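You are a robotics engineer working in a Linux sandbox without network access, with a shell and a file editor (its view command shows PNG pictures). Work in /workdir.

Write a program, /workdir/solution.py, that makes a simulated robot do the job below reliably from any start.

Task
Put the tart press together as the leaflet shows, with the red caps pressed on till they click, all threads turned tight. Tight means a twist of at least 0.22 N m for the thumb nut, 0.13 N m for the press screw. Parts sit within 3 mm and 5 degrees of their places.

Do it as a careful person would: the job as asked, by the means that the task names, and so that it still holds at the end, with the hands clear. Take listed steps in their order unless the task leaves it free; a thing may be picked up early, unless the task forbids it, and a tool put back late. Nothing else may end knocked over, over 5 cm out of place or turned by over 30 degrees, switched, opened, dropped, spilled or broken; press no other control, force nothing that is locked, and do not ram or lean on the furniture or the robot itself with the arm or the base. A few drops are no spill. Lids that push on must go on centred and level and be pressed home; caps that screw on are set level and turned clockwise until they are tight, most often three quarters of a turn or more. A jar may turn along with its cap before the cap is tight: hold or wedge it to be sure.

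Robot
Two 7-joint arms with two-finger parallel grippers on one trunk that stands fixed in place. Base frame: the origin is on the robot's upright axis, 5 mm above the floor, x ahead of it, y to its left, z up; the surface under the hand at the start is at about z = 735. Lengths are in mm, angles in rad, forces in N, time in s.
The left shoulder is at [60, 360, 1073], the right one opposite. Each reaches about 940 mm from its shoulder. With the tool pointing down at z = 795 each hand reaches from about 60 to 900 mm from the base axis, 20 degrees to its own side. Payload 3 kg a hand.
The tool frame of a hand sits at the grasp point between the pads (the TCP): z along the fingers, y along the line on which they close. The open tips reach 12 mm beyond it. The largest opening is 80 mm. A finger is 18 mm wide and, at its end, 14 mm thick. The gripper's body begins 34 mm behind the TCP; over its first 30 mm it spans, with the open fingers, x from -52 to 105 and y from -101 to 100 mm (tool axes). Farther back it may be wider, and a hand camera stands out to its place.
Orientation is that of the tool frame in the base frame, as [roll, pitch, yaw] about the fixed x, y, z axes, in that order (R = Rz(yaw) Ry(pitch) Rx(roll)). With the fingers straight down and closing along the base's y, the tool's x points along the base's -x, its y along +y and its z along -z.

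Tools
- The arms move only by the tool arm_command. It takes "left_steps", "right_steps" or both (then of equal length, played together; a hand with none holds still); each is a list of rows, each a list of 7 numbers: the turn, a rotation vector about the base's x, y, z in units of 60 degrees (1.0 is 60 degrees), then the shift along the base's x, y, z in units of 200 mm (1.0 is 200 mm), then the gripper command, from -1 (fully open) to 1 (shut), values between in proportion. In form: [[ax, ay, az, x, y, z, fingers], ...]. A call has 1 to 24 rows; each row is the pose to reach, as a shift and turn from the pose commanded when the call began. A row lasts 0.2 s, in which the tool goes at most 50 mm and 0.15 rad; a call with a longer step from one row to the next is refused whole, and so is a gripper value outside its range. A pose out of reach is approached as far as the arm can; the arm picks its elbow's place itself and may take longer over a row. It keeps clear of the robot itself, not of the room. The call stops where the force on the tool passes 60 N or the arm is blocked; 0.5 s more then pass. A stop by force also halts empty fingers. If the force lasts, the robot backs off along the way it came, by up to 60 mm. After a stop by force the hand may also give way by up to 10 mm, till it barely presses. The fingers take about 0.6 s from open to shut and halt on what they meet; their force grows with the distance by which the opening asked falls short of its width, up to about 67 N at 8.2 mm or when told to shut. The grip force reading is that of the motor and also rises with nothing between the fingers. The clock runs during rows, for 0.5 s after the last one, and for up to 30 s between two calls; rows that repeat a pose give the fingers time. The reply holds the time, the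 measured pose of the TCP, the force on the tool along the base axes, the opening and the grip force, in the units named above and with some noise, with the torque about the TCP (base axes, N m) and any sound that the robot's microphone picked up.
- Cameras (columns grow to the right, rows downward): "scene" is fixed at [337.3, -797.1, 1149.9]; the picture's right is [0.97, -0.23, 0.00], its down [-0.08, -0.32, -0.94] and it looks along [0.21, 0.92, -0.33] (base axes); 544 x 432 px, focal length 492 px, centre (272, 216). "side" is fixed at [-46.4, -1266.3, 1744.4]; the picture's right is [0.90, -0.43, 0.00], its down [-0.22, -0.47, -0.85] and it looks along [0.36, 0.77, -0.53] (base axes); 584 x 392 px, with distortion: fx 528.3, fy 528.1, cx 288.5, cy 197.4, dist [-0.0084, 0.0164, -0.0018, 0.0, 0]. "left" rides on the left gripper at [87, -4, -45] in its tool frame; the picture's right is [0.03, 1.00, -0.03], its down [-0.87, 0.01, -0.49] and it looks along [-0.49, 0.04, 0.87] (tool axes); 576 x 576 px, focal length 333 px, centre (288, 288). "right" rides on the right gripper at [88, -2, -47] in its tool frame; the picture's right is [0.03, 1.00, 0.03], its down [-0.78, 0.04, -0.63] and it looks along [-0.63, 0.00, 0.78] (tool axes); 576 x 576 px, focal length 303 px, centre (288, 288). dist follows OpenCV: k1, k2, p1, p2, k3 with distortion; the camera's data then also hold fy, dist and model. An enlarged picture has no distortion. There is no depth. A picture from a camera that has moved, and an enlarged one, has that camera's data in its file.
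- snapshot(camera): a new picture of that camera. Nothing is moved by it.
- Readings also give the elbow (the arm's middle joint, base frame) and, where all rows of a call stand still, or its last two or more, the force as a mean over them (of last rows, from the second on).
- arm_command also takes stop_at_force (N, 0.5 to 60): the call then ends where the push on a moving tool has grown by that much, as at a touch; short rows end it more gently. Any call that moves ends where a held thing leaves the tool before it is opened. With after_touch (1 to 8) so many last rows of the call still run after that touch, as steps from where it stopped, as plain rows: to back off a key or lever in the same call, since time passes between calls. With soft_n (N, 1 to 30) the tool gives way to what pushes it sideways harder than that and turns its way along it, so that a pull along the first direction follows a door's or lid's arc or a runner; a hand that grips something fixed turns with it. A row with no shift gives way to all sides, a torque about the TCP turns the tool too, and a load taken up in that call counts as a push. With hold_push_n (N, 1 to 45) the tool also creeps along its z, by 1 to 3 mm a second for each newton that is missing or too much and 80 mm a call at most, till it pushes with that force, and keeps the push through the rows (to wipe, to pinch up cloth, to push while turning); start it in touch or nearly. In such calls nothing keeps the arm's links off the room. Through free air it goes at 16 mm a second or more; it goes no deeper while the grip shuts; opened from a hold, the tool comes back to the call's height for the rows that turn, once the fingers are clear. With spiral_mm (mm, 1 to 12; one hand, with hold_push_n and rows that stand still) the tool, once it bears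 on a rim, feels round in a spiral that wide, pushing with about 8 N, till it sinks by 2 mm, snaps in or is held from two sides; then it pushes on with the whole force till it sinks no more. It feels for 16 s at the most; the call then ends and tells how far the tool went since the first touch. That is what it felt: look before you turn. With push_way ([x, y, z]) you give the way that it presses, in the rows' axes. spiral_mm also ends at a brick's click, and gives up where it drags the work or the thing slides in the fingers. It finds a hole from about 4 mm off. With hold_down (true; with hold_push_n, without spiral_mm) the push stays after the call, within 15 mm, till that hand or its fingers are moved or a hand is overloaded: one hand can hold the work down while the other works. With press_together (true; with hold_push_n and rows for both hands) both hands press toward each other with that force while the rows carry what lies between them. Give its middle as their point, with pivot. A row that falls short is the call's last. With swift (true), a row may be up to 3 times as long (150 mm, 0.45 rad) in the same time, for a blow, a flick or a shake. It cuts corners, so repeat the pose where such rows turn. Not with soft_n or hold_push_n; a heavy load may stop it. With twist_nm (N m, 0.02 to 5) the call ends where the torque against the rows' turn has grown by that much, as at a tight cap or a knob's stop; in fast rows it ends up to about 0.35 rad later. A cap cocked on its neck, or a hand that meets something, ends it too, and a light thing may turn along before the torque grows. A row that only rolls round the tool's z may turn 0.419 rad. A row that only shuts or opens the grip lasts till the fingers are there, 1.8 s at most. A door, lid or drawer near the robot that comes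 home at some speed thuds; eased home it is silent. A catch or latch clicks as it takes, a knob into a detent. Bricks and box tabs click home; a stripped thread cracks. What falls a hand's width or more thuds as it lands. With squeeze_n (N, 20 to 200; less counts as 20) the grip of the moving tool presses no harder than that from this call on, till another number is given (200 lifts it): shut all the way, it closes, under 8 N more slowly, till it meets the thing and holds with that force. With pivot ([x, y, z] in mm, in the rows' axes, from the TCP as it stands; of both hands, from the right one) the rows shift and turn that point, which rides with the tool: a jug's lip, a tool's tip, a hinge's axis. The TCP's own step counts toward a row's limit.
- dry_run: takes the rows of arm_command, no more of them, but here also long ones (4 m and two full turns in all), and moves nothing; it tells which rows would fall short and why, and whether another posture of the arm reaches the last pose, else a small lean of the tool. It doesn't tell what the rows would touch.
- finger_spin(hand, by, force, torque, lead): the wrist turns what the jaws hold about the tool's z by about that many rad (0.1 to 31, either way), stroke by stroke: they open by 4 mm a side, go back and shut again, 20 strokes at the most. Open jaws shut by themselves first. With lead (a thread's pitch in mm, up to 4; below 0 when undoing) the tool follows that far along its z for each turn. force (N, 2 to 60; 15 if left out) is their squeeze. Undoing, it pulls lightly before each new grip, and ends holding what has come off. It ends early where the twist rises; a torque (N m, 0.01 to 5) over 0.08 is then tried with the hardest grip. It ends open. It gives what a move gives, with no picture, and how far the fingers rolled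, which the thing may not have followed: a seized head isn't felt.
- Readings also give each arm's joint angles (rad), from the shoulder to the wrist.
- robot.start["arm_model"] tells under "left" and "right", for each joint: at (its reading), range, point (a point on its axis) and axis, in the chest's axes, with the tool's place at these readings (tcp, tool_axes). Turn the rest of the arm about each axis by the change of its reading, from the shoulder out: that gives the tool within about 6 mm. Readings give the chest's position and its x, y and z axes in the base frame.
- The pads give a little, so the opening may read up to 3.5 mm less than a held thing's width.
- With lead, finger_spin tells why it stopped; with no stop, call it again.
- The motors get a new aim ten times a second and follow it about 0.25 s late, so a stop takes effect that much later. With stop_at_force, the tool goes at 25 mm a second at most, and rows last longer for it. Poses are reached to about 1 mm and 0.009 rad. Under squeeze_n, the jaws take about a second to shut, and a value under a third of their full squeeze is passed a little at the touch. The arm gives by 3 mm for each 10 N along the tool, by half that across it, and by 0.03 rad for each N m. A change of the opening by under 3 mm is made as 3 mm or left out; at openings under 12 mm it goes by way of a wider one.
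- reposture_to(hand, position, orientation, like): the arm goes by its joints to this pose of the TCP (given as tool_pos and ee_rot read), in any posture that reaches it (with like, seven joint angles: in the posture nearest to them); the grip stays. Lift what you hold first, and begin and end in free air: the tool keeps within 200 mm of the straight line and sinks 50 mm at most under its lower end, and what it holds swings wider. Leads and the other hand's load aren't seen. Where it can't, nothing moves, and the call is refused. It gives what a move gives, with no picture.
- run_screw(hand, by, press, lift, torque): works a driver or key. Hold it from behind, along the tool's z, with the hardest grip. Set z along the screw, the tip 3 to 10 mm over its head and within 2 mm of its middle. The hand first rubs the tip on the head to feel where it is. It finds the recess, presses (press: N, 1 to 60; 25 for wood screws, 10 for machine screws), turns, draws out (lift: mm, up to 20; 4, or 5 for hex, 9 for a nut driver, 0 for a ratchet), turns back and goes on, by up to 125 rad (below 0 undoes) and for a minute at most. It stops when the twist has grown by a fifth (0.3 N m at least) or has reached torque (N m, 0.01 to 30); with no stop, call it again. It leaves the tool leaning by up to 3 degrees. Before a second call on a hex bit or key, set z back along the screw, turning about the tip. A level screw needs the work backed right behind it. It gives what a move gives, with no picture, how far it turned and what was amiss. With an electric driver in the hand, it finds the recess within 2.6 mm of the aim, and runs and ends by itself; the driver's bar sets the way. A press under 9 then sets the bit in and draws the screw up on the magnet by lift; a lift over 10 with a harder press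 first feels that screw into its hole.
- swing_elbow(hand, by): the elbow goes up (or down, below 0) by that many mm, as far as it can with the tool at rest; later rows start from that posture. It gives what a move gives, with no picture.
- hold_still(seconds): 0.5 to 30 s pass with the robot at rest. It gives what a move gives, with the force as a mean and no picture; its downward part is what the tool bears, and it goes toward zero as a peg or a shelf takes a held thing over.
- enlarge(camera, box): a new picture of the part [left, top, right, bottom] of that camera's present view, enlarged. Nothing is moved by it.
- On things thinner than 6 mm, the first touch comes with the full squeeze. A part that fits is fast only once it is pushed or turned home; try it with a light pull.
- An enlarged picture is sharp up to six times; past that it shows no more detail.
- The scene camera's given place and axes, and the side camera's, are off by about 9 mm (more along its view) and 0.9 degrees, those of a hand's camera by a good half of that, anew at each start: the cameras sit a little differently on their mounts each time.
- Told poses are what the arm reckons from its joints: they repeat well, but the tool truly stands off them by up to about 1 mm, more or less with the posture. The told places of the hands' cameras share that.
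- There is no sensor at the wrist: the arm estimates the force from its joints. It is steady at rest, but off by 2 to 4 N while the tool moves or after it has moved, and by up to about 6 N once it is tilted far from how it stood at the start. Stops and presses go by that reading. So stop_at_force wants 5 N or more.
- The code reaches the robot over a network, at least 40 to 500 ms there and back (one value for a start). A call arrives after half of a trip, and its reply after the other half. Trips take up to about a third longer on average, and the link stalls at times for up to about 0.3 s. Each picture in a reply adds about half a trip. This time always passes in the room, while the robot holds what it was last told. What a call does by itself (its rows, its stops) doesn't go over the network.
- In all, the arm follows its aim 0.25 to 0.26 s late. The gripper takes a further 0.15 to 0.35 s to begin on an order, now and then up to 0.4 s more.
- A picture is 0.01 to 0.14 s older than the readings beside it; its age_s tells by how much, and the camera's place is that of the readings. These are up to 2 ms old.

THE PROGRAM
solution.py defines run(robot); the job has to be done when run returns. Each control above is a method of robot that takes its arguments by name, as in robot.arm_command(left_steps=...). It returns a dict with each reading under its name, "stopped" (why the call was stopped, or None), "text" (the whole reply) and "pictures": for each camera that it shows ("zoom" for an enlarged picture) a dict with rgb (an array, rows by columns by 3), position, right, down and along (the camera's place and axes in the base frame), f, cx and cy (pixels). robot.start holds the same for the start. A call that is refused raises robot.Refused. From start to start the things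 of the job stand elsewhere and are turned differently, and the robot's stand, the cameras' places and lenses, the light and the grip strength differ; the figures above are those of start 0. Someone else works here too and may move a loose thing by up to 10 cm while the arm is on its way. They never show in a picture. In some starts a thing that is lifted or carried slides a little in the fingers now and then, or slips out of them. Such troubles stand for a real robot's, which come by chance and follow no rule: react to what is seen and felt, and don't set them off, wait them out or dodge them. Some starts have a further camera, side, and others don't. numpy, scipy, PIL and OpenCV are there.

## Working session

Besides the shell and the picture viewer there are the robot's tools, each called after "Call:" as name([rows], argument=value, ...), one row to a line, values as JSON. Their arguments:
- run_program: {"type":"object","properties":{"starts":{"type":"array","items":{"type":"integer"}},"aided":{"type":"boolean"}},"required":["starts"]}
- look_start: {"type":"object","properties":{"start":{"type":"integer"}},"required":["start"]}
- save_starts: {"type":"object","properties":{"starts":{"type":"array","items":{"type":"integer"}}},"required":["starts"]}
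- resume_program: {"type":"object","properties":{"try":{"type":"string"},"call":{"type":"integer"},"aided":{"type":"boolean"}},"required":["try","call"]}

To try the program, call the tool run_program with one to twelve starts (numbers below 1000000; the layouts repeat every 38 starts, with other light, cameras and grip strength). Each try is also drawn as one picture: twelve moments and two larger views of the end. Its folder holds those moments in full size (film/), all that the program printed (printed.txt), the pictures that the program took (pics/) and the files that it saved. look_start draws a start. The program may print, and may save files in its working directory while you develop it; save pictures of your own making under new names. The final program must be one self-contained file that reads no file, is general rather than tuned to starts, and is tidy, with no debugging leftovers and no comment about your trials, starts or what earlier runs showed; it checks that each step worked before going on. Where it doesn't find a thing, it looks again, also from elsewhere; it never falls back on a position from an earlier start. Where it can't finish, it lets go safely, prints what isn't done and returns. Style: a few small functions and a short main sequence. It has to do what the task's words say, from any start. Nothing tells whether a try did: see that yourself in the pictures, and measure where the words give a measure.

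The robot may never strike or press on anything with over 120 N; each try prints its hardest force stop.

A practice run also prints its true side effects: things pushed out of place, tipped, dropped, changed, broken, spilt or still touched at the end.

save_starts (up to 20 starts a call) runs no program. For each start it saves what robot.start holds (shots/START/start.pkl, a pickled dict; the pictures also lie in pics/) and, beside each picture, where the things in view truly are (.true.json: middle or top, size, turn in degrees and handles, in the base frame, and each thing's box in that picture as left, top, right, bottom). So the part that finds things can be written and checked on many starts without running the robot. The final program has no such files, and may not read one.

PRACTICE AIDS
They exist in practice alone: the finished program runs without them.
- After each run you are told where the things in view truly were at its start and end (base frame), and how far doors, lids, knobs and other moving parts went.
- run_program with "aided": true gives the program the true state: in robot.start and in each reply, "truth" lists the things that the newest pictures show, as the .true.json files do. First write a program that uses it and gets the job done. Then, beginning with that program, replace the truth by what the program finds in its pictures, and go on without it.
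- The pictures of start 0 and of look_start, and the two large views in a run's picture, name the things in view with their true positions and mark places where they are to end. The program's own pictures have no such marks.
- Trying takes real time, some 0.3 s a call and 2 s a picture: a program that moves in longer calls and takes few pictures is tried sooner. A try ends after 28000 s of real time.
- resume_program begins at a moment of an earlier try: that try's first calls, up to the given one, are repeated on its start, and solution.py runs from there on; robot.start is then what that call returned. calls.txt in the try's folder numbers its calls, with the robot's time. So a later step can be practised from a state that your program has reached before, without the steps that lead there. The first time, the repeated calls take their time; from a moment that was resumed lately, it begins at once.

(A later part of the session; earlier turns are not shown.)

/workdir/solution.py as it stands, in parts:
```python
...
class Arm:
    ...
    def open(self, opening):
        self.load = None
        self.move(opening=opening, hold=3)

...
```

View /tmp/a.png

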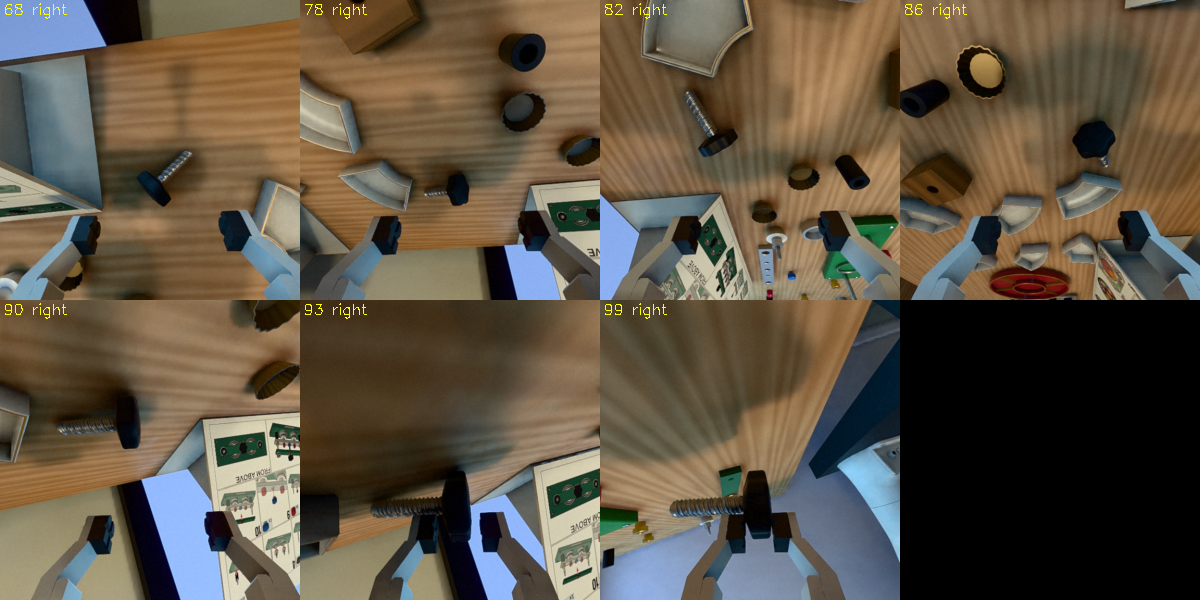

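```bash
cd /workdir; sed -n 30,145p dev/src/f_find.py
```

```text
    return any(hues_of(top, views, 75)[0] - hues_of(part.cloud, views)[0] < 0.65 for top in tops)


def judged(thing, views, colour, doubt, reaches=(3, 2, 1)):
    """The thing refined on its nearest views; its edges and colour add to its score."""
    views = nearest_views(views, thing.cloud)
    if not views:
        return thing
    seen = best(refine(thing.put(thing.pose @ yawed(roll)), views, doubt, reaches) for roll in thing.shape.rolls)
    seen.score += thing.score - 0.5 * colour_miss(seen, views, colour)
    return seen


def lengthwise(thing, views, others):
    """A bar, moved along itself to where its ends and holes fit as well as its sides."""
    return best_shift(thing, views, spread(-110, 110, 1)[:, None] * thing.pose[:3, 0], 1.5, others) if thing.shape.boxes else thing


def find_standing(edges, name, shape, rim, colour, count, foot=0):
    """A thing that stands on the table, or lies about level on something at the height foot."""
    turns, step = (np.arange(0, np.pi, 0.035), 2) if shape.boxes else ((0,), 1)
    doubt = (3, 3, foot / 2, foot / 100, foot / 100, 0.05 * bool(shape.boxes))
    for pose, merit in edges.matches(shape, rim, foot, count, turns, step):
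        yield judged(Thing(name, shape, pose, merit), edges.views, colour, doubt)


def resting_poses(shape):
    """The ways in which a turned part can stand or lie, with its middle over the origin."""
    form, middle = shape.turned[0][1], (0, shape.cloud[:, 2].mean())
    hull = ConvexHull(np.vstack([form, form * (-1, 1)]))
    for (a, b), (x, z, offset) in zip(hull.points[hull.simplices], hull.equations):
        if (a - middle) @ (b - a) < 0 < (b - middle) @ (b - a) and x > -1e-6 and norm(b - a) > 7:
            pose = rise(-offset) @ pitched(np.arctan2(x, -z))
            yield frame((-apply(pose, shape.cloud)[:, 0].mean(), 0, 0)) @ pose


def all_round(pose):
    """The pose of a turned part, turned about the upright in as many steps as its tilt calls for."""
    return [yawed(turn) @ pose for turn in np.linspace(0, 2 * np.pi, 1 + int(24 * norm(pose[:2, 2])), False)]


def coloured_spots(edges, colour, floor, height, known, taken, count):
    """The places of the floor that look most like the colour at that height over it, where no known thing is in the way."""
    cells, miss, seen = floor + (0, 0, height), 0.5, 0.2
    for view in edges.views:
        pixels = view.project(cells)
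        shown, hues = sample(view.clear_of(known), pixels), sample(view.image, pixels) @ TO_HUES
        if shown.any():
            hues[..., 0] += TABLE_LIGHT - np.median(hues[shown > 0, 0])
            miss += shown * (norm(hues - COLOURS[colour], axis=2) - sample(view.striking, pixels))
            seen += shown
    miss = ndimage.gaussian_filter(miss / seen, 1.2)
    miss[taken(cells)] = np.inf
    spots = np.argwhere(miss == ndimage.minimum_filter(miss, 15))
    return [floor[spot] for spot in sorted(map(tuple, spots), key=lambda spot: miss[spot])[:count]]


def find_resting(edges, name, shape, floor, known, taken, count):
    """A turned part in any of its resting poses, sought at the unexplained spots of its colour."""
    colour, shifts = KINDS[name].colour, level_shifts(24, 3)
    for spot in coloured_spots(edges, colour, floor, 0.9 * min(shape.radius, shape.height), known, taken, count):
        views = nearest_views(edges.views, spot[None])
        for rest in resting_poses(shape):
            things = [best_shift(Thing(name, shape, frame(spot) @ pose), views, shifts, 2.5, fill=1) for pose in all_round(rest)]
            for thing in sorted(things, key=lambda thing: 0.3 * taken(thing.cloud).mean() - thing.score)[:2]:
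                yield judged(thing, views, colour, (3, 3, 0.1, 0.002, 0.002, 0.3), (4, 3, 2, 1))


def likely_fits(guess, floor):
    """Lists of things like the guess: some for the ways of resting on the floor, and some for being propped up."""
    if guess.shape.boxes:
        bars = [Thing(guess.name, shape, rise(-shape.cloud[:, 2].min())) for shape in (guess.shape, *guess.shape.upset())]
        return ([[bar.put(frame(floor, (0, 0, turn_of(guess.pose)[2] + turn)) @ bar.pose) for turn in spread(-0.3, 0.3, 0.025)]
                 for bar in bars],
                [[bar.put(guess.pose @ frame(turn=(roll, tilt, 0))) for roll, tilt in product((-0.3, 0, 0.3), spread(-0.15, 0.15, 0.04))]
                 for bar in bars[:-1]])
    centred = frame(-guess.shape.cloud.mean(0))
    return ([[guess.put(frame(floor) @ pose) for pose in all_round(rest)] for rest in resting_poses(guess.shape)],
            [[guess.put(frame(guess.middle) @ pose) for tilt in spread(0, np.pi, 0.35) for pose in all_round(pitched(tilt) @ centred)]])


def closer_fit(guess, views, floor, others):
    """The part as close views show it. It is taken to rest on the floor, unless propped up it fits much better."""
    def fitted(groups, shifts, doubt):
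        for things in groups:
            things = [best_shift(thing, views, shifts, 2, others, 0.5) for thing in things]
            for thing, roll in product(sorted(things, key=lambda thing: -thing.score)[:3], guess.shape.rolls):
                rolled = lengthwise(thing.put(thing.pose @ yawed(roll)), views, others)
                yield refine(rolled, views, doubt, (4, 3, 2, 1.5, 1, 0.6), others)

    def evidence(thing):
        count = sum(len(view.outline(thing.shape, thing.pose, others)[0]) for view in views)
        return (thing.score - 0.3) * count * (0.75 + 0.25 * (thing in resting) + 0.03 * thing.pose[2, 2])

    rests, props = likely_fits(guess, floor)
    shifts = grid(spread(-15, 15, 3), spread(-15, 15, 3), spread(-8, 16, 4)).reshape(-1, 3)
    resting = list(fitted(rests, level_shifts(24, 2), (3, 3, 0.5, 0, 0, 0.2)))
    if guess.shape.boxes: note('   sides', [max(evidence(thing) for thing in resting[n:n + 9]) for n in range(0, len(resting), 9)])  # dev
    return max(*resting, *fitted(props, shifts, (3, 3, 3, 0.2, 0.2, 0.2)), key=evidence)


def find_block(edges, scale, taken):
    shapes = [Shape(boxes=[((-32, -wide, 0), (32, wide, high))], scale=scale) for wide, high in ((32, 40), (20, 64))]
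    return pick_out([block for shape in shapes for block in find_standing(edges, "block", shape, shape.height, "wood", 20)
                     if block.at[0] > 380 and not taken(block.at) and block.score > 0.3], ["block"])


def find_dishes(edges, taken, height=22):
    """The dishes and other wide, low things, each as a cloud of points that covers it."""
    cells, rims = edges.cells(height), norm(edges.at(height - 2), axis=2) > 0.45
    rims[rims] = ~taken(cells[rims])
    labels, count = ndimage.label(ndimage.maximum_filter(rims, 9))
    for label in range(1, count + 1):
        rim = np.argwhere(rims & (labels == label))
        if len(rim) > 150 and np.linalg.eigvalsh(np.cov(rim.T))[0] > 120 and rim[:, 0].mean() > 100:
            cover = cv2.fillConvexPoly(np.zeros(rims.shape, "u1"), cv2.convexHull(rim[:, ::-1].astype("i4")), 1)
```

```bash
cd /workdir && cat dev/build.sh && ls dev dev/src && grep -n "def sight_loose" -A40 dev/src/k_work.py && wc -l dev/src/*
```

```text
#!/bin/bash
# dev build (hooks) by default; "final" strips the dev lines
cd /workdir
if [ "$1" = final ]; then cat dev/src/[a-y]*.py | grep -v '# dev$' > solution.py; else cat dev/src/*.py > solution.py; fi
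python3 -c "import ast;ast.parse(open('/workdir/solution.py').read())" && wc -l solution.py
dev:
ba.py
base0.npy
build.sh
cal.pkl
d1.py
d2.py
d3.py
d4.py
d5.py
d6.py
dims.py
dims2.py
drop10.pkl
drop7.pkl
drop8.pkl
drop9.pkl
e1.py
ed.py
exp_drop.py
exp_drop2.py
exp_rake2.py
exp_survey.py
exp_turn.py
final_050.py
fitscrew.py
fitscrew2.py
fitscrew3.py
lib0.py
lp.py
mont.py
mount0.npy
n.sh
off.py
oldscenes
r.sh
resume.txt
scene0.pkl
scene1.pkl
scene10.pkl
scene11.pkl
scene12.pkl
scene13.pkl
scene14.pkl
scene15.pkl
scene16.pkl
scene17.pkl
scene18.pkl
scene19.pkl
scene2.pkl
scene20.pkl
scene21.pkl
scene22.pkl
scene23.pkl
scene24.pkl
scene25.pkl
scene26.pkl
scene27.pkl
scene3.pkl
scene4.pkl
scene5.pkl
scene6.pkl
scene7.pkl
scene8.pkl
scene9.pkl
src
src_029
src_032
src_034
src_036
src_039
src_040
src_041
src_043
src_044
src_046
src_049
src_050
sum.sh
t1.py
t10.py
t11.py
t12.py
t13.py
t14.py
t15.py
t16.py
t17.py
t18.py
t2.py
t3.py
t3m.py
t4.py
t5.py
t6.py
t7.py
t8.py
t9.py
tplan.py

dev/src:
a_geom.py
b_parts.py
c_vision.py
d_search.py
f_find.py
g_arm.py
h_calib.py
i_scene.py
j_plan.py
k_work.py
z_dev.py
3:def sight_loose(scene, view, part):
4-    """The part on the table as the view shows it, near the place where it is thought to be."""
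5-    others, lies = scene.around(part), bool(part.shape.boxes) or abs(part.pose[2, 2]) < 0.97
6-    swings = np.array((0, -3, 3, -6, 6) if lies else (0,)) / norm(part.cloud - part.middle, axis=1).max()
7-    guesses = [best_shift(part.put(frame(part.middle, (0, 0, swing)) @ frame(-part.middle) @ part.pose @ yawed(roll)),
8-                          [view], level_shifts(8, 1), 1, others) for swing, roll in product(swings, part.shape.rolls)]
9-    seen = best(refine(guess, [view], (3, 3, 0.5, 0, 0, 0.05 * lies), (1.5, 1, 0.6), others)
10-                for guess in sorted(guesses, key=lambda guess: -guess.score)[:4])
11-    note('  loose', part.name, seen.at - part.at, seen.score); show(view, seen)  # dev
12-    if seen.shape.boxes: note('   along', norm(lengthwise(seen, [view], others).at - seen.at))  # dev
13-    if seen.score < 0.3 or norm(lengthwise(seen, [view], others).at - seen.at) > 3:
14-        raise Trouble(f"the {part.name} is not where it was")
15-    return seen
16-
17-
18-def sight_held(view, held):
19-    """The part in the hand's frame, as the view shows it: where it was, or where it has slid to."""
20-    def refined(thing):
21-        return refine(thing, [view], (1, 0.3, 1, 0.003, 0.03, 0.003), (2, 1.2, 0.7), axes=view.hand)
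22-
23-    slides = grid(spread(-9, 9, 1), [0], spread(-4, 12, 1)).reshape(-1, 3) @ view.hand[:3, :3].T
24-    kept = refined(held.put(view.hand @ held.pose))
25-    slid = best(refined(best_shift(held.put(view.hand @ pitched(lean) @ held.pose), [view], slides)) for lean in (-0.15, 0, 0.15))
26-    seen = slid if slid.score > kept.score + 0.1 else kept
27-    note('  held', held.name, (inv(view.hand) @ seen.pose)[:3, 3] - held.at, turn_of(inv(view.hand) @ seen.pose @ inv(held.pose)) * 1000, kept.score, slid.score, 'SLID' * (seen is slid)); show(view, seen)  # dev
28-    if seen.score < 0.22:
29-        raise Trouble(f"the {held.name} is not between the fingers")
30-    return seen.put(inv(view.hand) @ seen.pose)
31-
32-
33-def sight_seated(scene, job):
34-    """The part that was set in last, as it is now, in the frame of its seat."""
35-    kind = KINDS[job.part.name]
36-    travel(scene, job.arm, rise(60 + kind.proud) @ job.leave, opening=job.width + SLACK, hold=2)
37-    view, (*others, part) = job.arm.look().mask_hand(), scene.press
38-    scene.sight_base(view)
39-    seat = scene.seat_for(job)
40-    part.pose[:3, 3] = seat[:3, 3]
41-    heights = spread(-3, (kind.entry - kind.level) * scene.scale, 1)[:, None] * (0, 0, 1)
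42-    seen = best(refine(best_shift(part.put(part.pose @ yawed(roll)), [view], heights, 1, others),
43-                       [view], (0.5, 0.5, 3, 0.02, 0.02, 0.1), (2, 1.2, 0.7), others) for roll in part.shape.rolls)
  196 dev/src/a_geom.py
   85 dev/src/b_parts.py
  151 dev/src/c_vision.py
   55 dev/src/d_search.py
  181 dev/src/f_find.py
  179 dev/src/g_arm.py
   52 dev/src/h_calib.py
  126 dev/src/i_scene.py
  327 dev/src/j_plan.py
  422 dev/src/k_work.py
   70 dev/src/z_dev.py
 1844 total
```

```bash
cd /workdir && ls runs | tail -12 && ls runs/050_start28 runs/050_start28/film
```

```text
049_start59
049_start60
049_start62
049_start63
050_start28
050_start29
050_start30
050_start31
050_start32
051_start32
052_start32
052_start70
runs/050_start28:
calls.txt
film
film.png
pics
printed.txt
solution.py

runs/050_start28/film:
00_0s.png
01_60s.png
02_142s.png
03_202s.png
04_319s.png
05_492s.png
06_760s.png
07_995s.png
08_1239s.png
09_1509s.png
10_1876s.png
11_2285s.png
```

View /workdir/runs/050_start28/film.png

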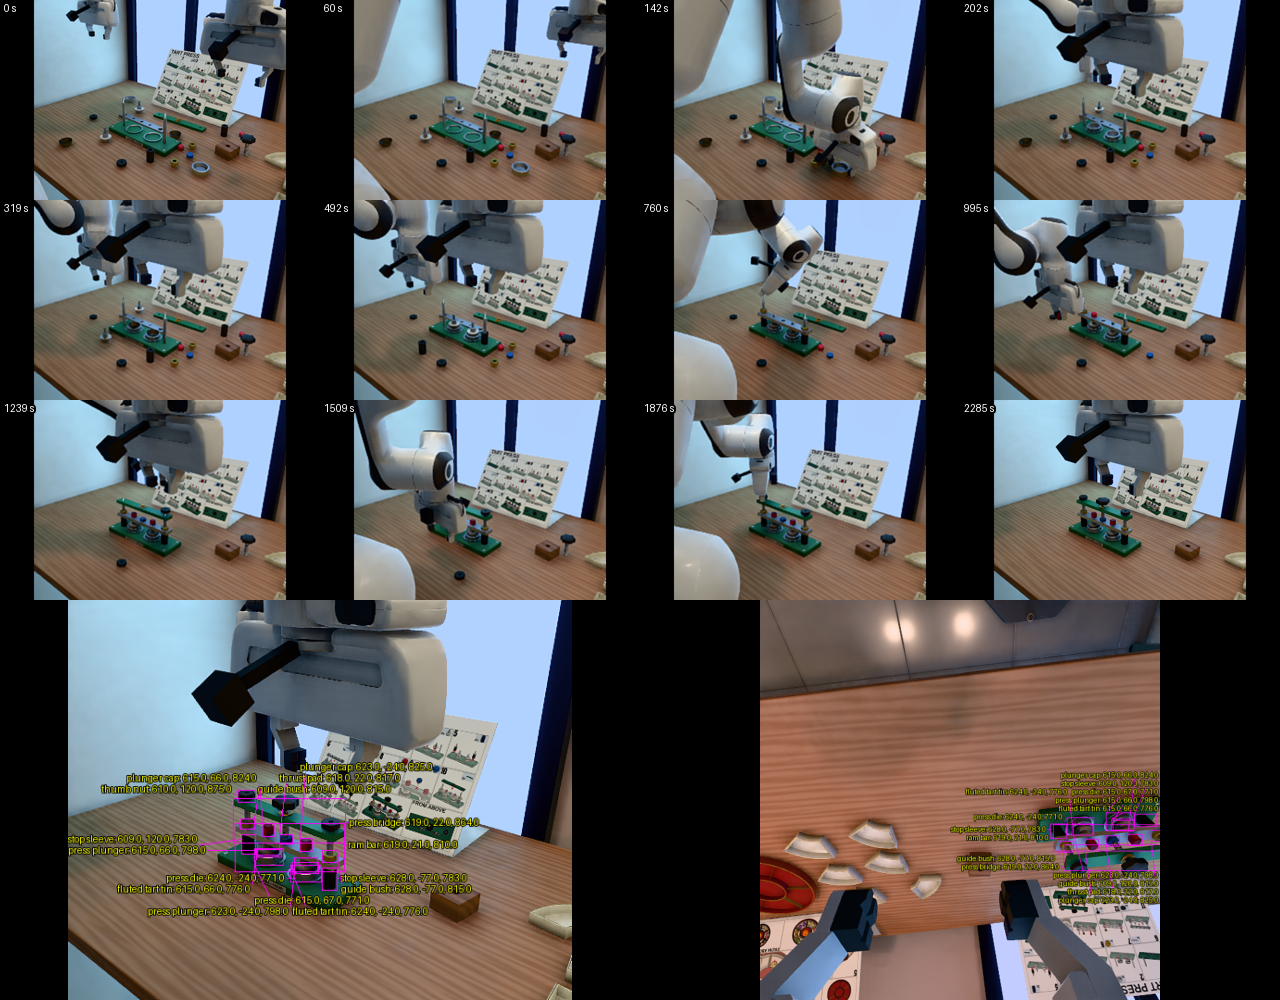

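```bash
cd /workdir && cat dev/src/k_work.py | grep -v '# dev$'
```

```text
# ---------------------------------------------------------------- looking at a part

def sight_loose(scene, view, part):
    """The part on the table as the view shows it, near the place where it is thought to be."""
    others, lies = scene.around(part), bool(part.shape.boxes) or abs(part.pose[2, 2]) < 0.97
    swings = np.array((0, -3, 3, -6, 6) if lies else (0,)) / norm(part.cloud - part.middle, axis=1).max()
    guesses = [best_shift(part.put(frame(part.middle, (0, 0, swing)) @ frame(-part.middle) @ part.pose @ yawed(roll)),
                          [view], level_shifts(8, 1), 1, others) for swing, roll in product(swings, part.shape.rolls)]
    seen = best(refine(guess, [view], (3, 3, 0.5, 0, 0, 0.05 * lies), (1.5, 1, 0.6), others)
                for guess in sorted(guesses, key=lambda guess: -guess.score)[:4])
    if seen.score < 0.3 or norm(lengthwise(seen, [view], others).at - seen.at) > 3:
        raise Trouble(f"the {part.name} is not where it was")
    return seen


def sight_held(view, held):
    """The part in the hand's frame, as the view shows it: where it was, or where it has slid to."""
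    def refined(thing):
        return refine(thing, [view], (1, 0.3, 1, 0.003, 0.03, 0.003), (2, 1.2, 0.7), axes=view.hand)

    slides = grid(spread(-9, 9, 1), [0], spread(-4, 12, 1)).reshape(-1, 3) @ view.hand[:3, :3].T
    kept = refined(held.put(view.hand @ held.pose))
    slid = best(refined(best_shift(held.put(view.hand @ pitched(lean) @ held.pose), [view], slides)) for lean in (-0.15, 0, 0.15))
    seen = slid if slid.score > kept.score + 0.1 else kept
    if seen.score < 0.22:
        raise Trouble(f"the {held.name} is not between the fingers")
    return seen.put(inv(view.hand) @ seen.pose)


def sight_seated(scene, job):
    """The part that was set in last, as it is now, in the frame of its seat."""
    kind = KINDS[job.part.name]
    travel(scene, job.arm, rise(60 + kind.proud) @ job.leave, opening=job.width + SLACK, hold=2)
    view, (*others, part) = job.arm.look().mask_hand(), scene.press
    scene.sight_base(view)
    seat = scene.seat_for(job)
    part.pose[:3, 3] = seat[:3, 3]
    heights = spread(-3, (kind.entry - kind.level) * scene.scale, 1)[:, None] * (0, 0, 1)
    seen = best(refine(best_shift(part.put(part.pose @ yawed(roll)), [view], heights, 1, others),
                       [view], (0.5, 0.5, 3, 0.02, 0.02, 0.1), (2, 1.2, 0.7), others) for roll in part.shape.rolls)
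    scene.placed[-1] = seen.put(inv(scene.base.pose) @ seen.pose)
    if seen.score < 0.3 or bare_die(seen, [view], others):
        scene.placed, scene.pending = scene.placed[:-1], None
        raise Trouble(f"the {part.name} is not in its place")
    return seen.put(inv(seat) @ seen.pose)


def views_round(scene, place):
    """Close views of a place, from as many of four sides as one arm can get to."""
    poses = np.array([downward(place + (0, 0, height), yaw) @ frame((x, y, 0)) for yaw, height, y, x in
                      product(np.arange(4) * np.pi / 2, (110, 170, 230), (0, -60, 60), (0, -50, 50, 100))])
    possible = {arm: costs(scene, arm, poses, 80, scene.obstacles()).reshape(4, -1) < 1.7 for arm in scene.arms}
    arm = max(possible, key=lambda arm: (possible[arm].any(1).sum(), possible[arm].sum()))
    for side, good in zip(np.split(poses, 4), possible[arm]):
        if good.any():
            travel(scene, arm, side[good][0], opening=80, hold=2)
            yield arm.look().mask_hand()


def inspect(scene, guess):
    """Look closely for a loose part where it is thought to be, and list it if it is there."""
    views = list(views_round(scene, guess.middle))
    seen = closer_fit(Thing(guess.name, scene.shapes[guess.name], guess.pose), views, scene.floor(guess.middle), scene.around(guess))
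    if (views and seen.score - 0.3 * colour_miss(seen, views, KINDS[seen.name].colour) > (0.45 if seen.shape.boxes else 0.3)
            and not scene.sunk(seen) and not bare_die(seen, views, scene.press)):
        scene.loose.append(seen)
    return seen in scene.loose


def look_again(scene, shift):
    """Survey the table anew: strike off the parts that are gone, and seek those that are missing."""
    for arm in scene.arms:
        travel(scene, arm, arm.rest)
    views = [view.mask_hand() for arm in scene.arms for view in survey(arm, shift)]
    for view, image in zip(views, [] if shift else scene.first_images):
        view.compare(image)
    edges = EdgeMap(views, scene.table, *WORK_AREA)
    scene.loose = [part for part in scene.loose
                   if refine(part, nearest_views(views, part.cloud), (2, 2, 0, 0, 0, 0), (3, 1.5, 1)).score > 0.25]
    for name in sorted(scene.missing(), key=lambda name: not SHAPES[name].boxes):
        any(inspect(scene, guess) for guess in scene.guesses(edges, name))
    scene.read_clutter(edges)


def seek(scene, name):
    """Look the table over again; also from elsewhere, till all parts of that name are found."""
    for shift in (0, 25, -25):
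        look_again(scene, shift)
        if name not in scene.missing():
            return
    raise Trouble(f"a {name} is nowhere to be seen")


# ---------------------------------------------------------------- handling loose parts

def approach(scene, job):
    """Look at the part from above and lower the open hand to it. Returns the part as seen."""
    arm, part = job.arm, job.part
    travel(scene, arm, rise(70) @ job.take, opening=job.width + SLACK, hold=2)
    seen = sight_loose(scene, arm.look().mask_hand(), part)
    turn = np.angle(np.vdot(*(complex(*thing.pose[:2, 2 * (not part.shape.boxes)]) for thing in (part, seen))) + 1e-3)
    pose = frame(seen.at, (0, 0, turn)) @ frame(-part.at) @ job.take
    arm.go(rise(25) @ pose)
    if arm.land(pose, 8, 5) and (arm.pose - pose)[2, 3] > 1.5:
        raise Trouble(f"something is in the way of the {part.name}")
    return seen


def pick(scene, job):
    arm, seen = job.arm, approach(scene, job)
    held = sight_held(arm.look().mask_hand(), seen.put(inv(arm.pose) @ seen.pose))
    arm.grip(KINDS[held.name].squeeze)
    if abs(arm.opening + 1 - job.width) > 4:
        raise Trouble(f"the fingers missed the {held.name}")
    arm.load = held
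    arm.go(rise(40) @ arm.aim, step=20)
    scene.loose.remove(job.part)


def let_go(job):
    job.arm.open(job.width + SLACK)
    job.arm.go(rise(60) @ job.arm.aim, step=20, hold=2)


def hand_for(place, held, near):
    """The hand's pose, near the given one, that brings the held part to the place."""
    turn = turn_of(inv(place) @ near @ held.pose)[2]
    return place @ yawed(np.pi * round(turn / np.pi) if held.shape.boxes else turn) @ inv(held.pose)


def leave_loose(scene, job, place):
    let_go(job)
    if not inspect(scene, job.part.put(place)):
        raise Trouble(f"the {job.part.name} is not where it was to be left")


def set_down(scene, job, place, hand):
    """Put the held part down at the place, with the hand at about that pose."""
    arm = job.arm
    travel(scene, arm, rise(50) @ hand, hold=2)
    with suppress(Trouble):
        arm.load = sight_held(arm.look().mask_hand(), arm.load)
    hand = hand_for(place, arm.load, hand)
    arm.go(rise(20) @ hand)
    if arm.land(rise(-4) @ hand) and (arm.pose - hand)[2, 3] > 12:
        raise Trouble(f"there is no room for the {job.part.name}")
    leave_loose(scene, job, place)


def relocate(scene, job):
    pick(scene, job)
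    set_down(scene, job, job.place, job.leave)


def pass_over(scene, giver, bar):
    """Let the other hand take the bar, which is held from below."""
    taker, width = scene.other(giver), scene.width(bar)
    hand = min(passing_grips(scene, bar), key=lambda pose: pose[2, 3])
    taker.swing(hand @ rise(-100))
    taker.go(hand @ rise(-30), step=15, opening=width + 2 * SLACK, hold=2)
    taker.land(hand)
    taker.grip(KINDS[bar.name].squeeze)
    free = giver if abs(taker.opening + 1 - width) < 4 else taker
    free.open(width + 2 * SLACK)
    free.go(free.aim @ rise(-100), step=20)
    free.swing(free.rest)
    if free is taker:
        raise Trouble(f"the other hand missed the {bar.name}")
    taker.load = bar.put(inv(taker.pose) @ bar.pose)


def turn_over(scene, job):
    """Hold a bar on end between the arms; the other hand takes it from the far side and puts it down."""
    giver, taker, shape = job.arm, scene.other(job.arm), scene.shapes[job.part.name]
    pick(scene, job)
    travel(scene, giver, frame((560, 0, scene.table + 380), (0, 0, giver.sign * np.pi / 2)) @ pitched(-1.55), hold=2)
    held = giver.pose @ sight_held(giver.look().mask_hand(), giver.load).pose
    bar = Thing(job.part.name, shape, held @ rise(job.part.shape.height) @ pitched(np.pi))
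    pass_over(scene, giver, bar)
    places, later = roomy_places(scene, bar, 0)
    hands = places @ inv(taker.load.pose)
    n = np.argmin(later + costs(scene, taker, hands, scene.width(bar), scene.obstacles()))
    job.arm, job.part, job.width, job.take = taker, bar.put(places[n]), scene.width(bar), hands[n]
    set_down(scene, job, places[n], hands[n])


def slide(scene, job):
    """Drag or push a part over the table."""
    arm = job.arm
    approach(scene, job)
    if job.action == "drag":
        arm.grip(200 if job.part.shape.boxes else 20)
    else:
        arm.move(frame(RUN_UP * unit((job.leave - job.take)[:3, 3])) @ arm.aim, step=3)
    arm.move(job.leave @ inv(job.take) @ arm.aim, step=5, stop_at_force=30)
    scene.loose.remove(job.part)
    leave_loose(scene, job, job.place)


# ---------------------------------------------------------------- building the press

NUDGES = np.vstack([np.zeros((2, 3)), circle(0, 1, 0, 6)[0], circle(0, 2, 0, 10)[0]])
PRESSES = (35, 45, 52)  # N
TORQUE_MARGIN = 0.3     # N m; the arm only estimates its torque


def hover(scene, job):
    """Bring the held part over its seat. Returns the pose of the hand with the part at home."""
    arm, kind = job.arm, KINDS[job.part.name]
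    over = rise((kind.entry - kind.level) * scene.scale + 3)
    travel(scene, arm, rise(22) @ over @ hand_for(scene.seat_for(job), arm.load, job.leave), hold=3)
    view = arm.look().mask_hand()
    arm.load = sight_held(view, arm.load)
    if not job.part.shape.boxes:
        scene.sight_base(view, [arm.load.put(view.hand @ arm.load.pose)])
    home = hand_for(scene.seat_for(job), arm.load, job.leave)
    arm.go(over @ home, step=15, hold=3)
    return home


def start_thread(arm, axis):
    """Turn the held part into its thread under a light push. Returns whether it then withstands a light pull."""
    start = rise(-2) @ arm.aim
    arm.move(*(axis @ yawed(-turn) @ inv(axis) @ start for turn in spread(0, FIRST_TURN, 0.1)))
    turned = arm.pose
    arm.feel(rise(9) @ arm.aim, 7, 1.5)
    holds = (arm.pose - turned)[2, 3] < 4
    return holds


def insert(scene, job, home, nudges):
    """Lower the held part into its place by touch; where it meets a rim, try beside. Returns whether it went in."""
    arm, kind, fall = job.arm, KINDS[job.part.name], drop(scene, job.part.name)
    inside = max(fall, kind.proud * scene.scale) + 3.5
    for nudge in nudges:
        goal, height = frame(nudge * kind.play) @ home, (arm.aim - home)[2, 3]
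        arm.move(rise(height) @ goal)
        while arm.feel(rise(fall or -4) @ goal) and inside < (arm.pose - home)[2, 3] < height - 6:
            height = (arm.pose - home)[2, 3]
        if start_thread(arm, goal @ arm.load.pose) if kind.lead else (arm.pose - home)[2, 3] < inside:
            return True
        arm.move(rise(3) @ arm.aim)
    return arm.feel(rise(25) @ arm.aim, 20)     # what does not come out again is in


def mount(scene, job):
    arm = job.arm
    if job.part.shape.boxes:        # a bar in the hand hides the base
        travel(scene, arm, rise(100) @ job.leave, hold=3)
        scene.sight_base(arm.look().mask_hand())
    pick(scene, job)
    arm.clicked, held = False, arm.load
    try:
        if not any(insert(scene, job, hover(scene, job), nudges) for nudges in (NUDGES[:2], NUDGES)):
            raise Trouble(f"the {held.name} does not go in")
    except Slip:                    # over its seat, it may have slid in all the same
        if norm((arm.pose - job.leave)[:2, 3]) > 30:
            raise
    scene.placed.append(held.put(inv(scene.base.pose) @ hand_for(scene.seat_for(job), held, arm.pose) @ held.pose))
    scene.pending = scene.mounted[held.name] = job
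    let_go(job)


def straighten(scene, job):
    """Close the fingers on a bar that is set in, where it ought to be: that brings its holes round the posts."""
    travel(scene, job.arm, rise(60) @ job.leave, opening=job.width + SLACK, hold=2)
    scene.sight_base(job.arm.look().mask_hand())
    job.arm.land(scene.seat_for(job) @ inv(job.place) @ job.leave)
    job.arm.grip(KINDS[job.part.name].squeeze)
    let_go(job)


def press_home(scene, job):
    """Press on the part with the fingertips: astride its post and leaning clear of it, if it is on one."""
    arm, top, points = job.arm, rise(job.part.shape.height), scene.obstacles()
    lean, opening = (0.72, 16) if KINDS[job.part.name].seats == POSTS else (0, 0)
    ways = np.array([tips_on(top @ turn, lean) for turn in ROUND])
    high = points[points[:, 2] > (scene.seat_for(job) @ top)[2, 3] + 10]
    way = ways[costs(scene, arm, scene.seat_for(job) @ ways, opening, high).argmin()]
    travel(scene, arm, rise(65) @ scene.seat_for(job) @ way, opening=2 * opening, hold=4)
    scene.sight_base(arm.look().mask_hand())
    home = scene.seat_for(job) @ way
    arm.go(rise(14) @ home, step=15)
    arm.move(opening=opening, hold=3)
    height, inward = np.inf, unit(arm.shoulder - home[:2, 3])     # under load, the arm gives way outward
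    for force in PRESSES:
        arm.feel(home)
        arm.feel(frame((*4 * inward, -28)) @ arm.aim, force, 1.3)
        before, height = height, (arm.pose - home)[2, 3]
        if arm.clicked or job.part.name != "cap" and (height < 1 or before - 0.4 < height < 2.5):
            break
        arm.move(rise(height + 4) @ home, step=15, hold=3)
        arm.aim = arm.pose          # a hard stop shifts the commanded pose
        arm.move(rise(height + 4) @ home, hold=2)
    arm.go(rise(65) @ home, step=15, opening=60, hold=3)


def tighten(scene, job, height):
    """Turn the part down from that height over its seat, till it has twice withstood the torque."""
    arm, kind, points = job.arm, KINDS[job.part.name], scene.obstacles()
    ways = scene.seat_for(job) @ np.array(ROUND) @ grip_on(scene, job.part.name, 0)
    far = points[norm(points[:, :2] - ways[0, :2, 3], axis=1) > 40]
    home = ways[swept(costs(scene, arm, ways, job.width, far), np.pi).argmin()]
    lead, torque = kind.lead * scene.scale, kind.tight + TORQUE_MARGIN
    travel(scene, arm, rise(height + 30) @ home, opening=job.width + 2 * SLACK)
    stopped, proofs = False, 0
    for _ in range(30):
        arm.go(rise(height) @ home, step=15)
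        roll = arm.roll
        rolled, stopped = arm.spin(3 if stopped or lead > 4 else 12, lead, torque)
        height = max(height - lead * rolled / 2 / np.pi, 0)
        arm.open(job.width + 2 * SLACK)
        arm.move(*(rise(height) @ home @ yawed(turn) for turn in np.linspace(arm.roll - roll, np.pi / 2, 3)))
        if stopped or height < 2:
            proofs += arm.twist(torque, job.width)
            arm.open(job.width + 2 * SLACK)
            if proofs == 2:
                return arm.go(rise(60) @ arm.aim, hold=2)
    raise Trouble(f"the {job.part.name} does not get tight")


def is_home(part):
    return norm(part.at) < 2.5 and part.pose[2, 2] > np.cos(np.radians(4))


def settle(scene, job):
    """Press or turn home the part that was set in last, and see that it is there."""
    kind, part = KINDS[job.part.name], sight_seated(scene, job)
    if kind.proud and part.at[2] < kind.proud + 6:
        if kind.lead:
            tighten(scene, job, part.at[2])
        else:
            if part.name == "bush" and part.at[2] > kind.proud + 1:
                straighten(scene, scene.mounted["ram bar"])
            press_home(scene, job)
        part = sight_seated(scene, job)
        if not (job.arm.clicked if part.name == "cap" else is_home(part)):
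            raise Trouble(f"the {part.name} is not home")
    elif not is_home(part):         # to be taken out and set in anew
        scene.pending, part = None, scene.press[-1]
        scene.placed.pop()
        inspect(scene, part)
    scene.pending = None


ACTIONS = {"mount": mount, "move": relocate, "turn": turn_over, "drag": slide, "push": slide}


def withdraw(scene, job):
    """After a trouble: put back what is still in the hand; or else let go, and see where the part is."""
    arm, listed = job.arm, job.part in scene.loose
    scene.loose = [part for part in scene.loose if part is not job.part]
    if arm.load:
        with suppress(Trouble):
            return set_down(scene, job, job.part.pose, job.take)
    arm.open(max(arm.opening, job.width + SLACK))
    if listed:
        inspect(scene, job.part)


def attempt(action, scene, job):
    try:
        action(scene, job)
    except Exception as trouble:
        if not isinstance(trouble, Slip):
            scene.snags.append(job.take if job.part in scene.loose else job.leave)
        withdraw(scene, job)
        raise


def add_parts(scene, name):
    """Add the parts of that name to the press, one job at a time."""
    troubles = 0
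    for _ in range(40):
        try:
            if not scene.pending:
                job = next_job(scene, name)
                attempt(ACTIONS[job.action], scene, job)
            if scene.pending:
                attempt(settle, scene, scene.pending)
            if not scene.free_seats(name):
                return
        except Trouble as trouble:
            troubles += 1
            if troubles > 12:
                raise
            print(f"Looking again: {trouble}.")
            seek(scene, name)
    raise Trouble(f"the {name} could not be brought into its place")


def run(robot):
    todo, scene = list(KINDS), None
    try:
        scene = Scene([Arm(robot, "left"), Arm(robot, "right")])
        while todo:
            add_parts(scene, todo[0])
            todo.pop(0)
        print("The tart press is put together.")
    except Exception as trouble:
        print(f"Stopped: {trouble}. Not done: {', '.join(todo)}.")
    for arm in scene.arms if scene else ():
        with suppress(Trouble):
            travel(scene, arm, arm.rest)
```

```bash
cd /workdir && ls dev/exp.py 2>&1; dev/build.sh final && cp solution.py dev/final_053.py && cp -r dev/src dev/src_053 && grep -n "note(\|show(\|pickle\|open(" solution.py | grep -v "arm.open\|def open\|free.open" ; python3 - <<'E'
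from PIL import Image
import glob
ims=[Image.open(sorted(glob.glob(f'/workdir/runs/050_start{s}/film/*.png'))[-1]).convert('RGB') for s in (28,29,30,31)]
w,h=ims[0].size
m=Image.new('RGB',(2*w,2*h))
for i,im in enumerate(ims): m.paste(im.resize((w,h)),((i%2)*w,(i//2)*h))
m.save('/tmp/a.png'); print(m.size)
E
```

```text
ls: cannot access 'dev/exp.py': No such file or directory
1744 solution.py
(1280, 800)
```

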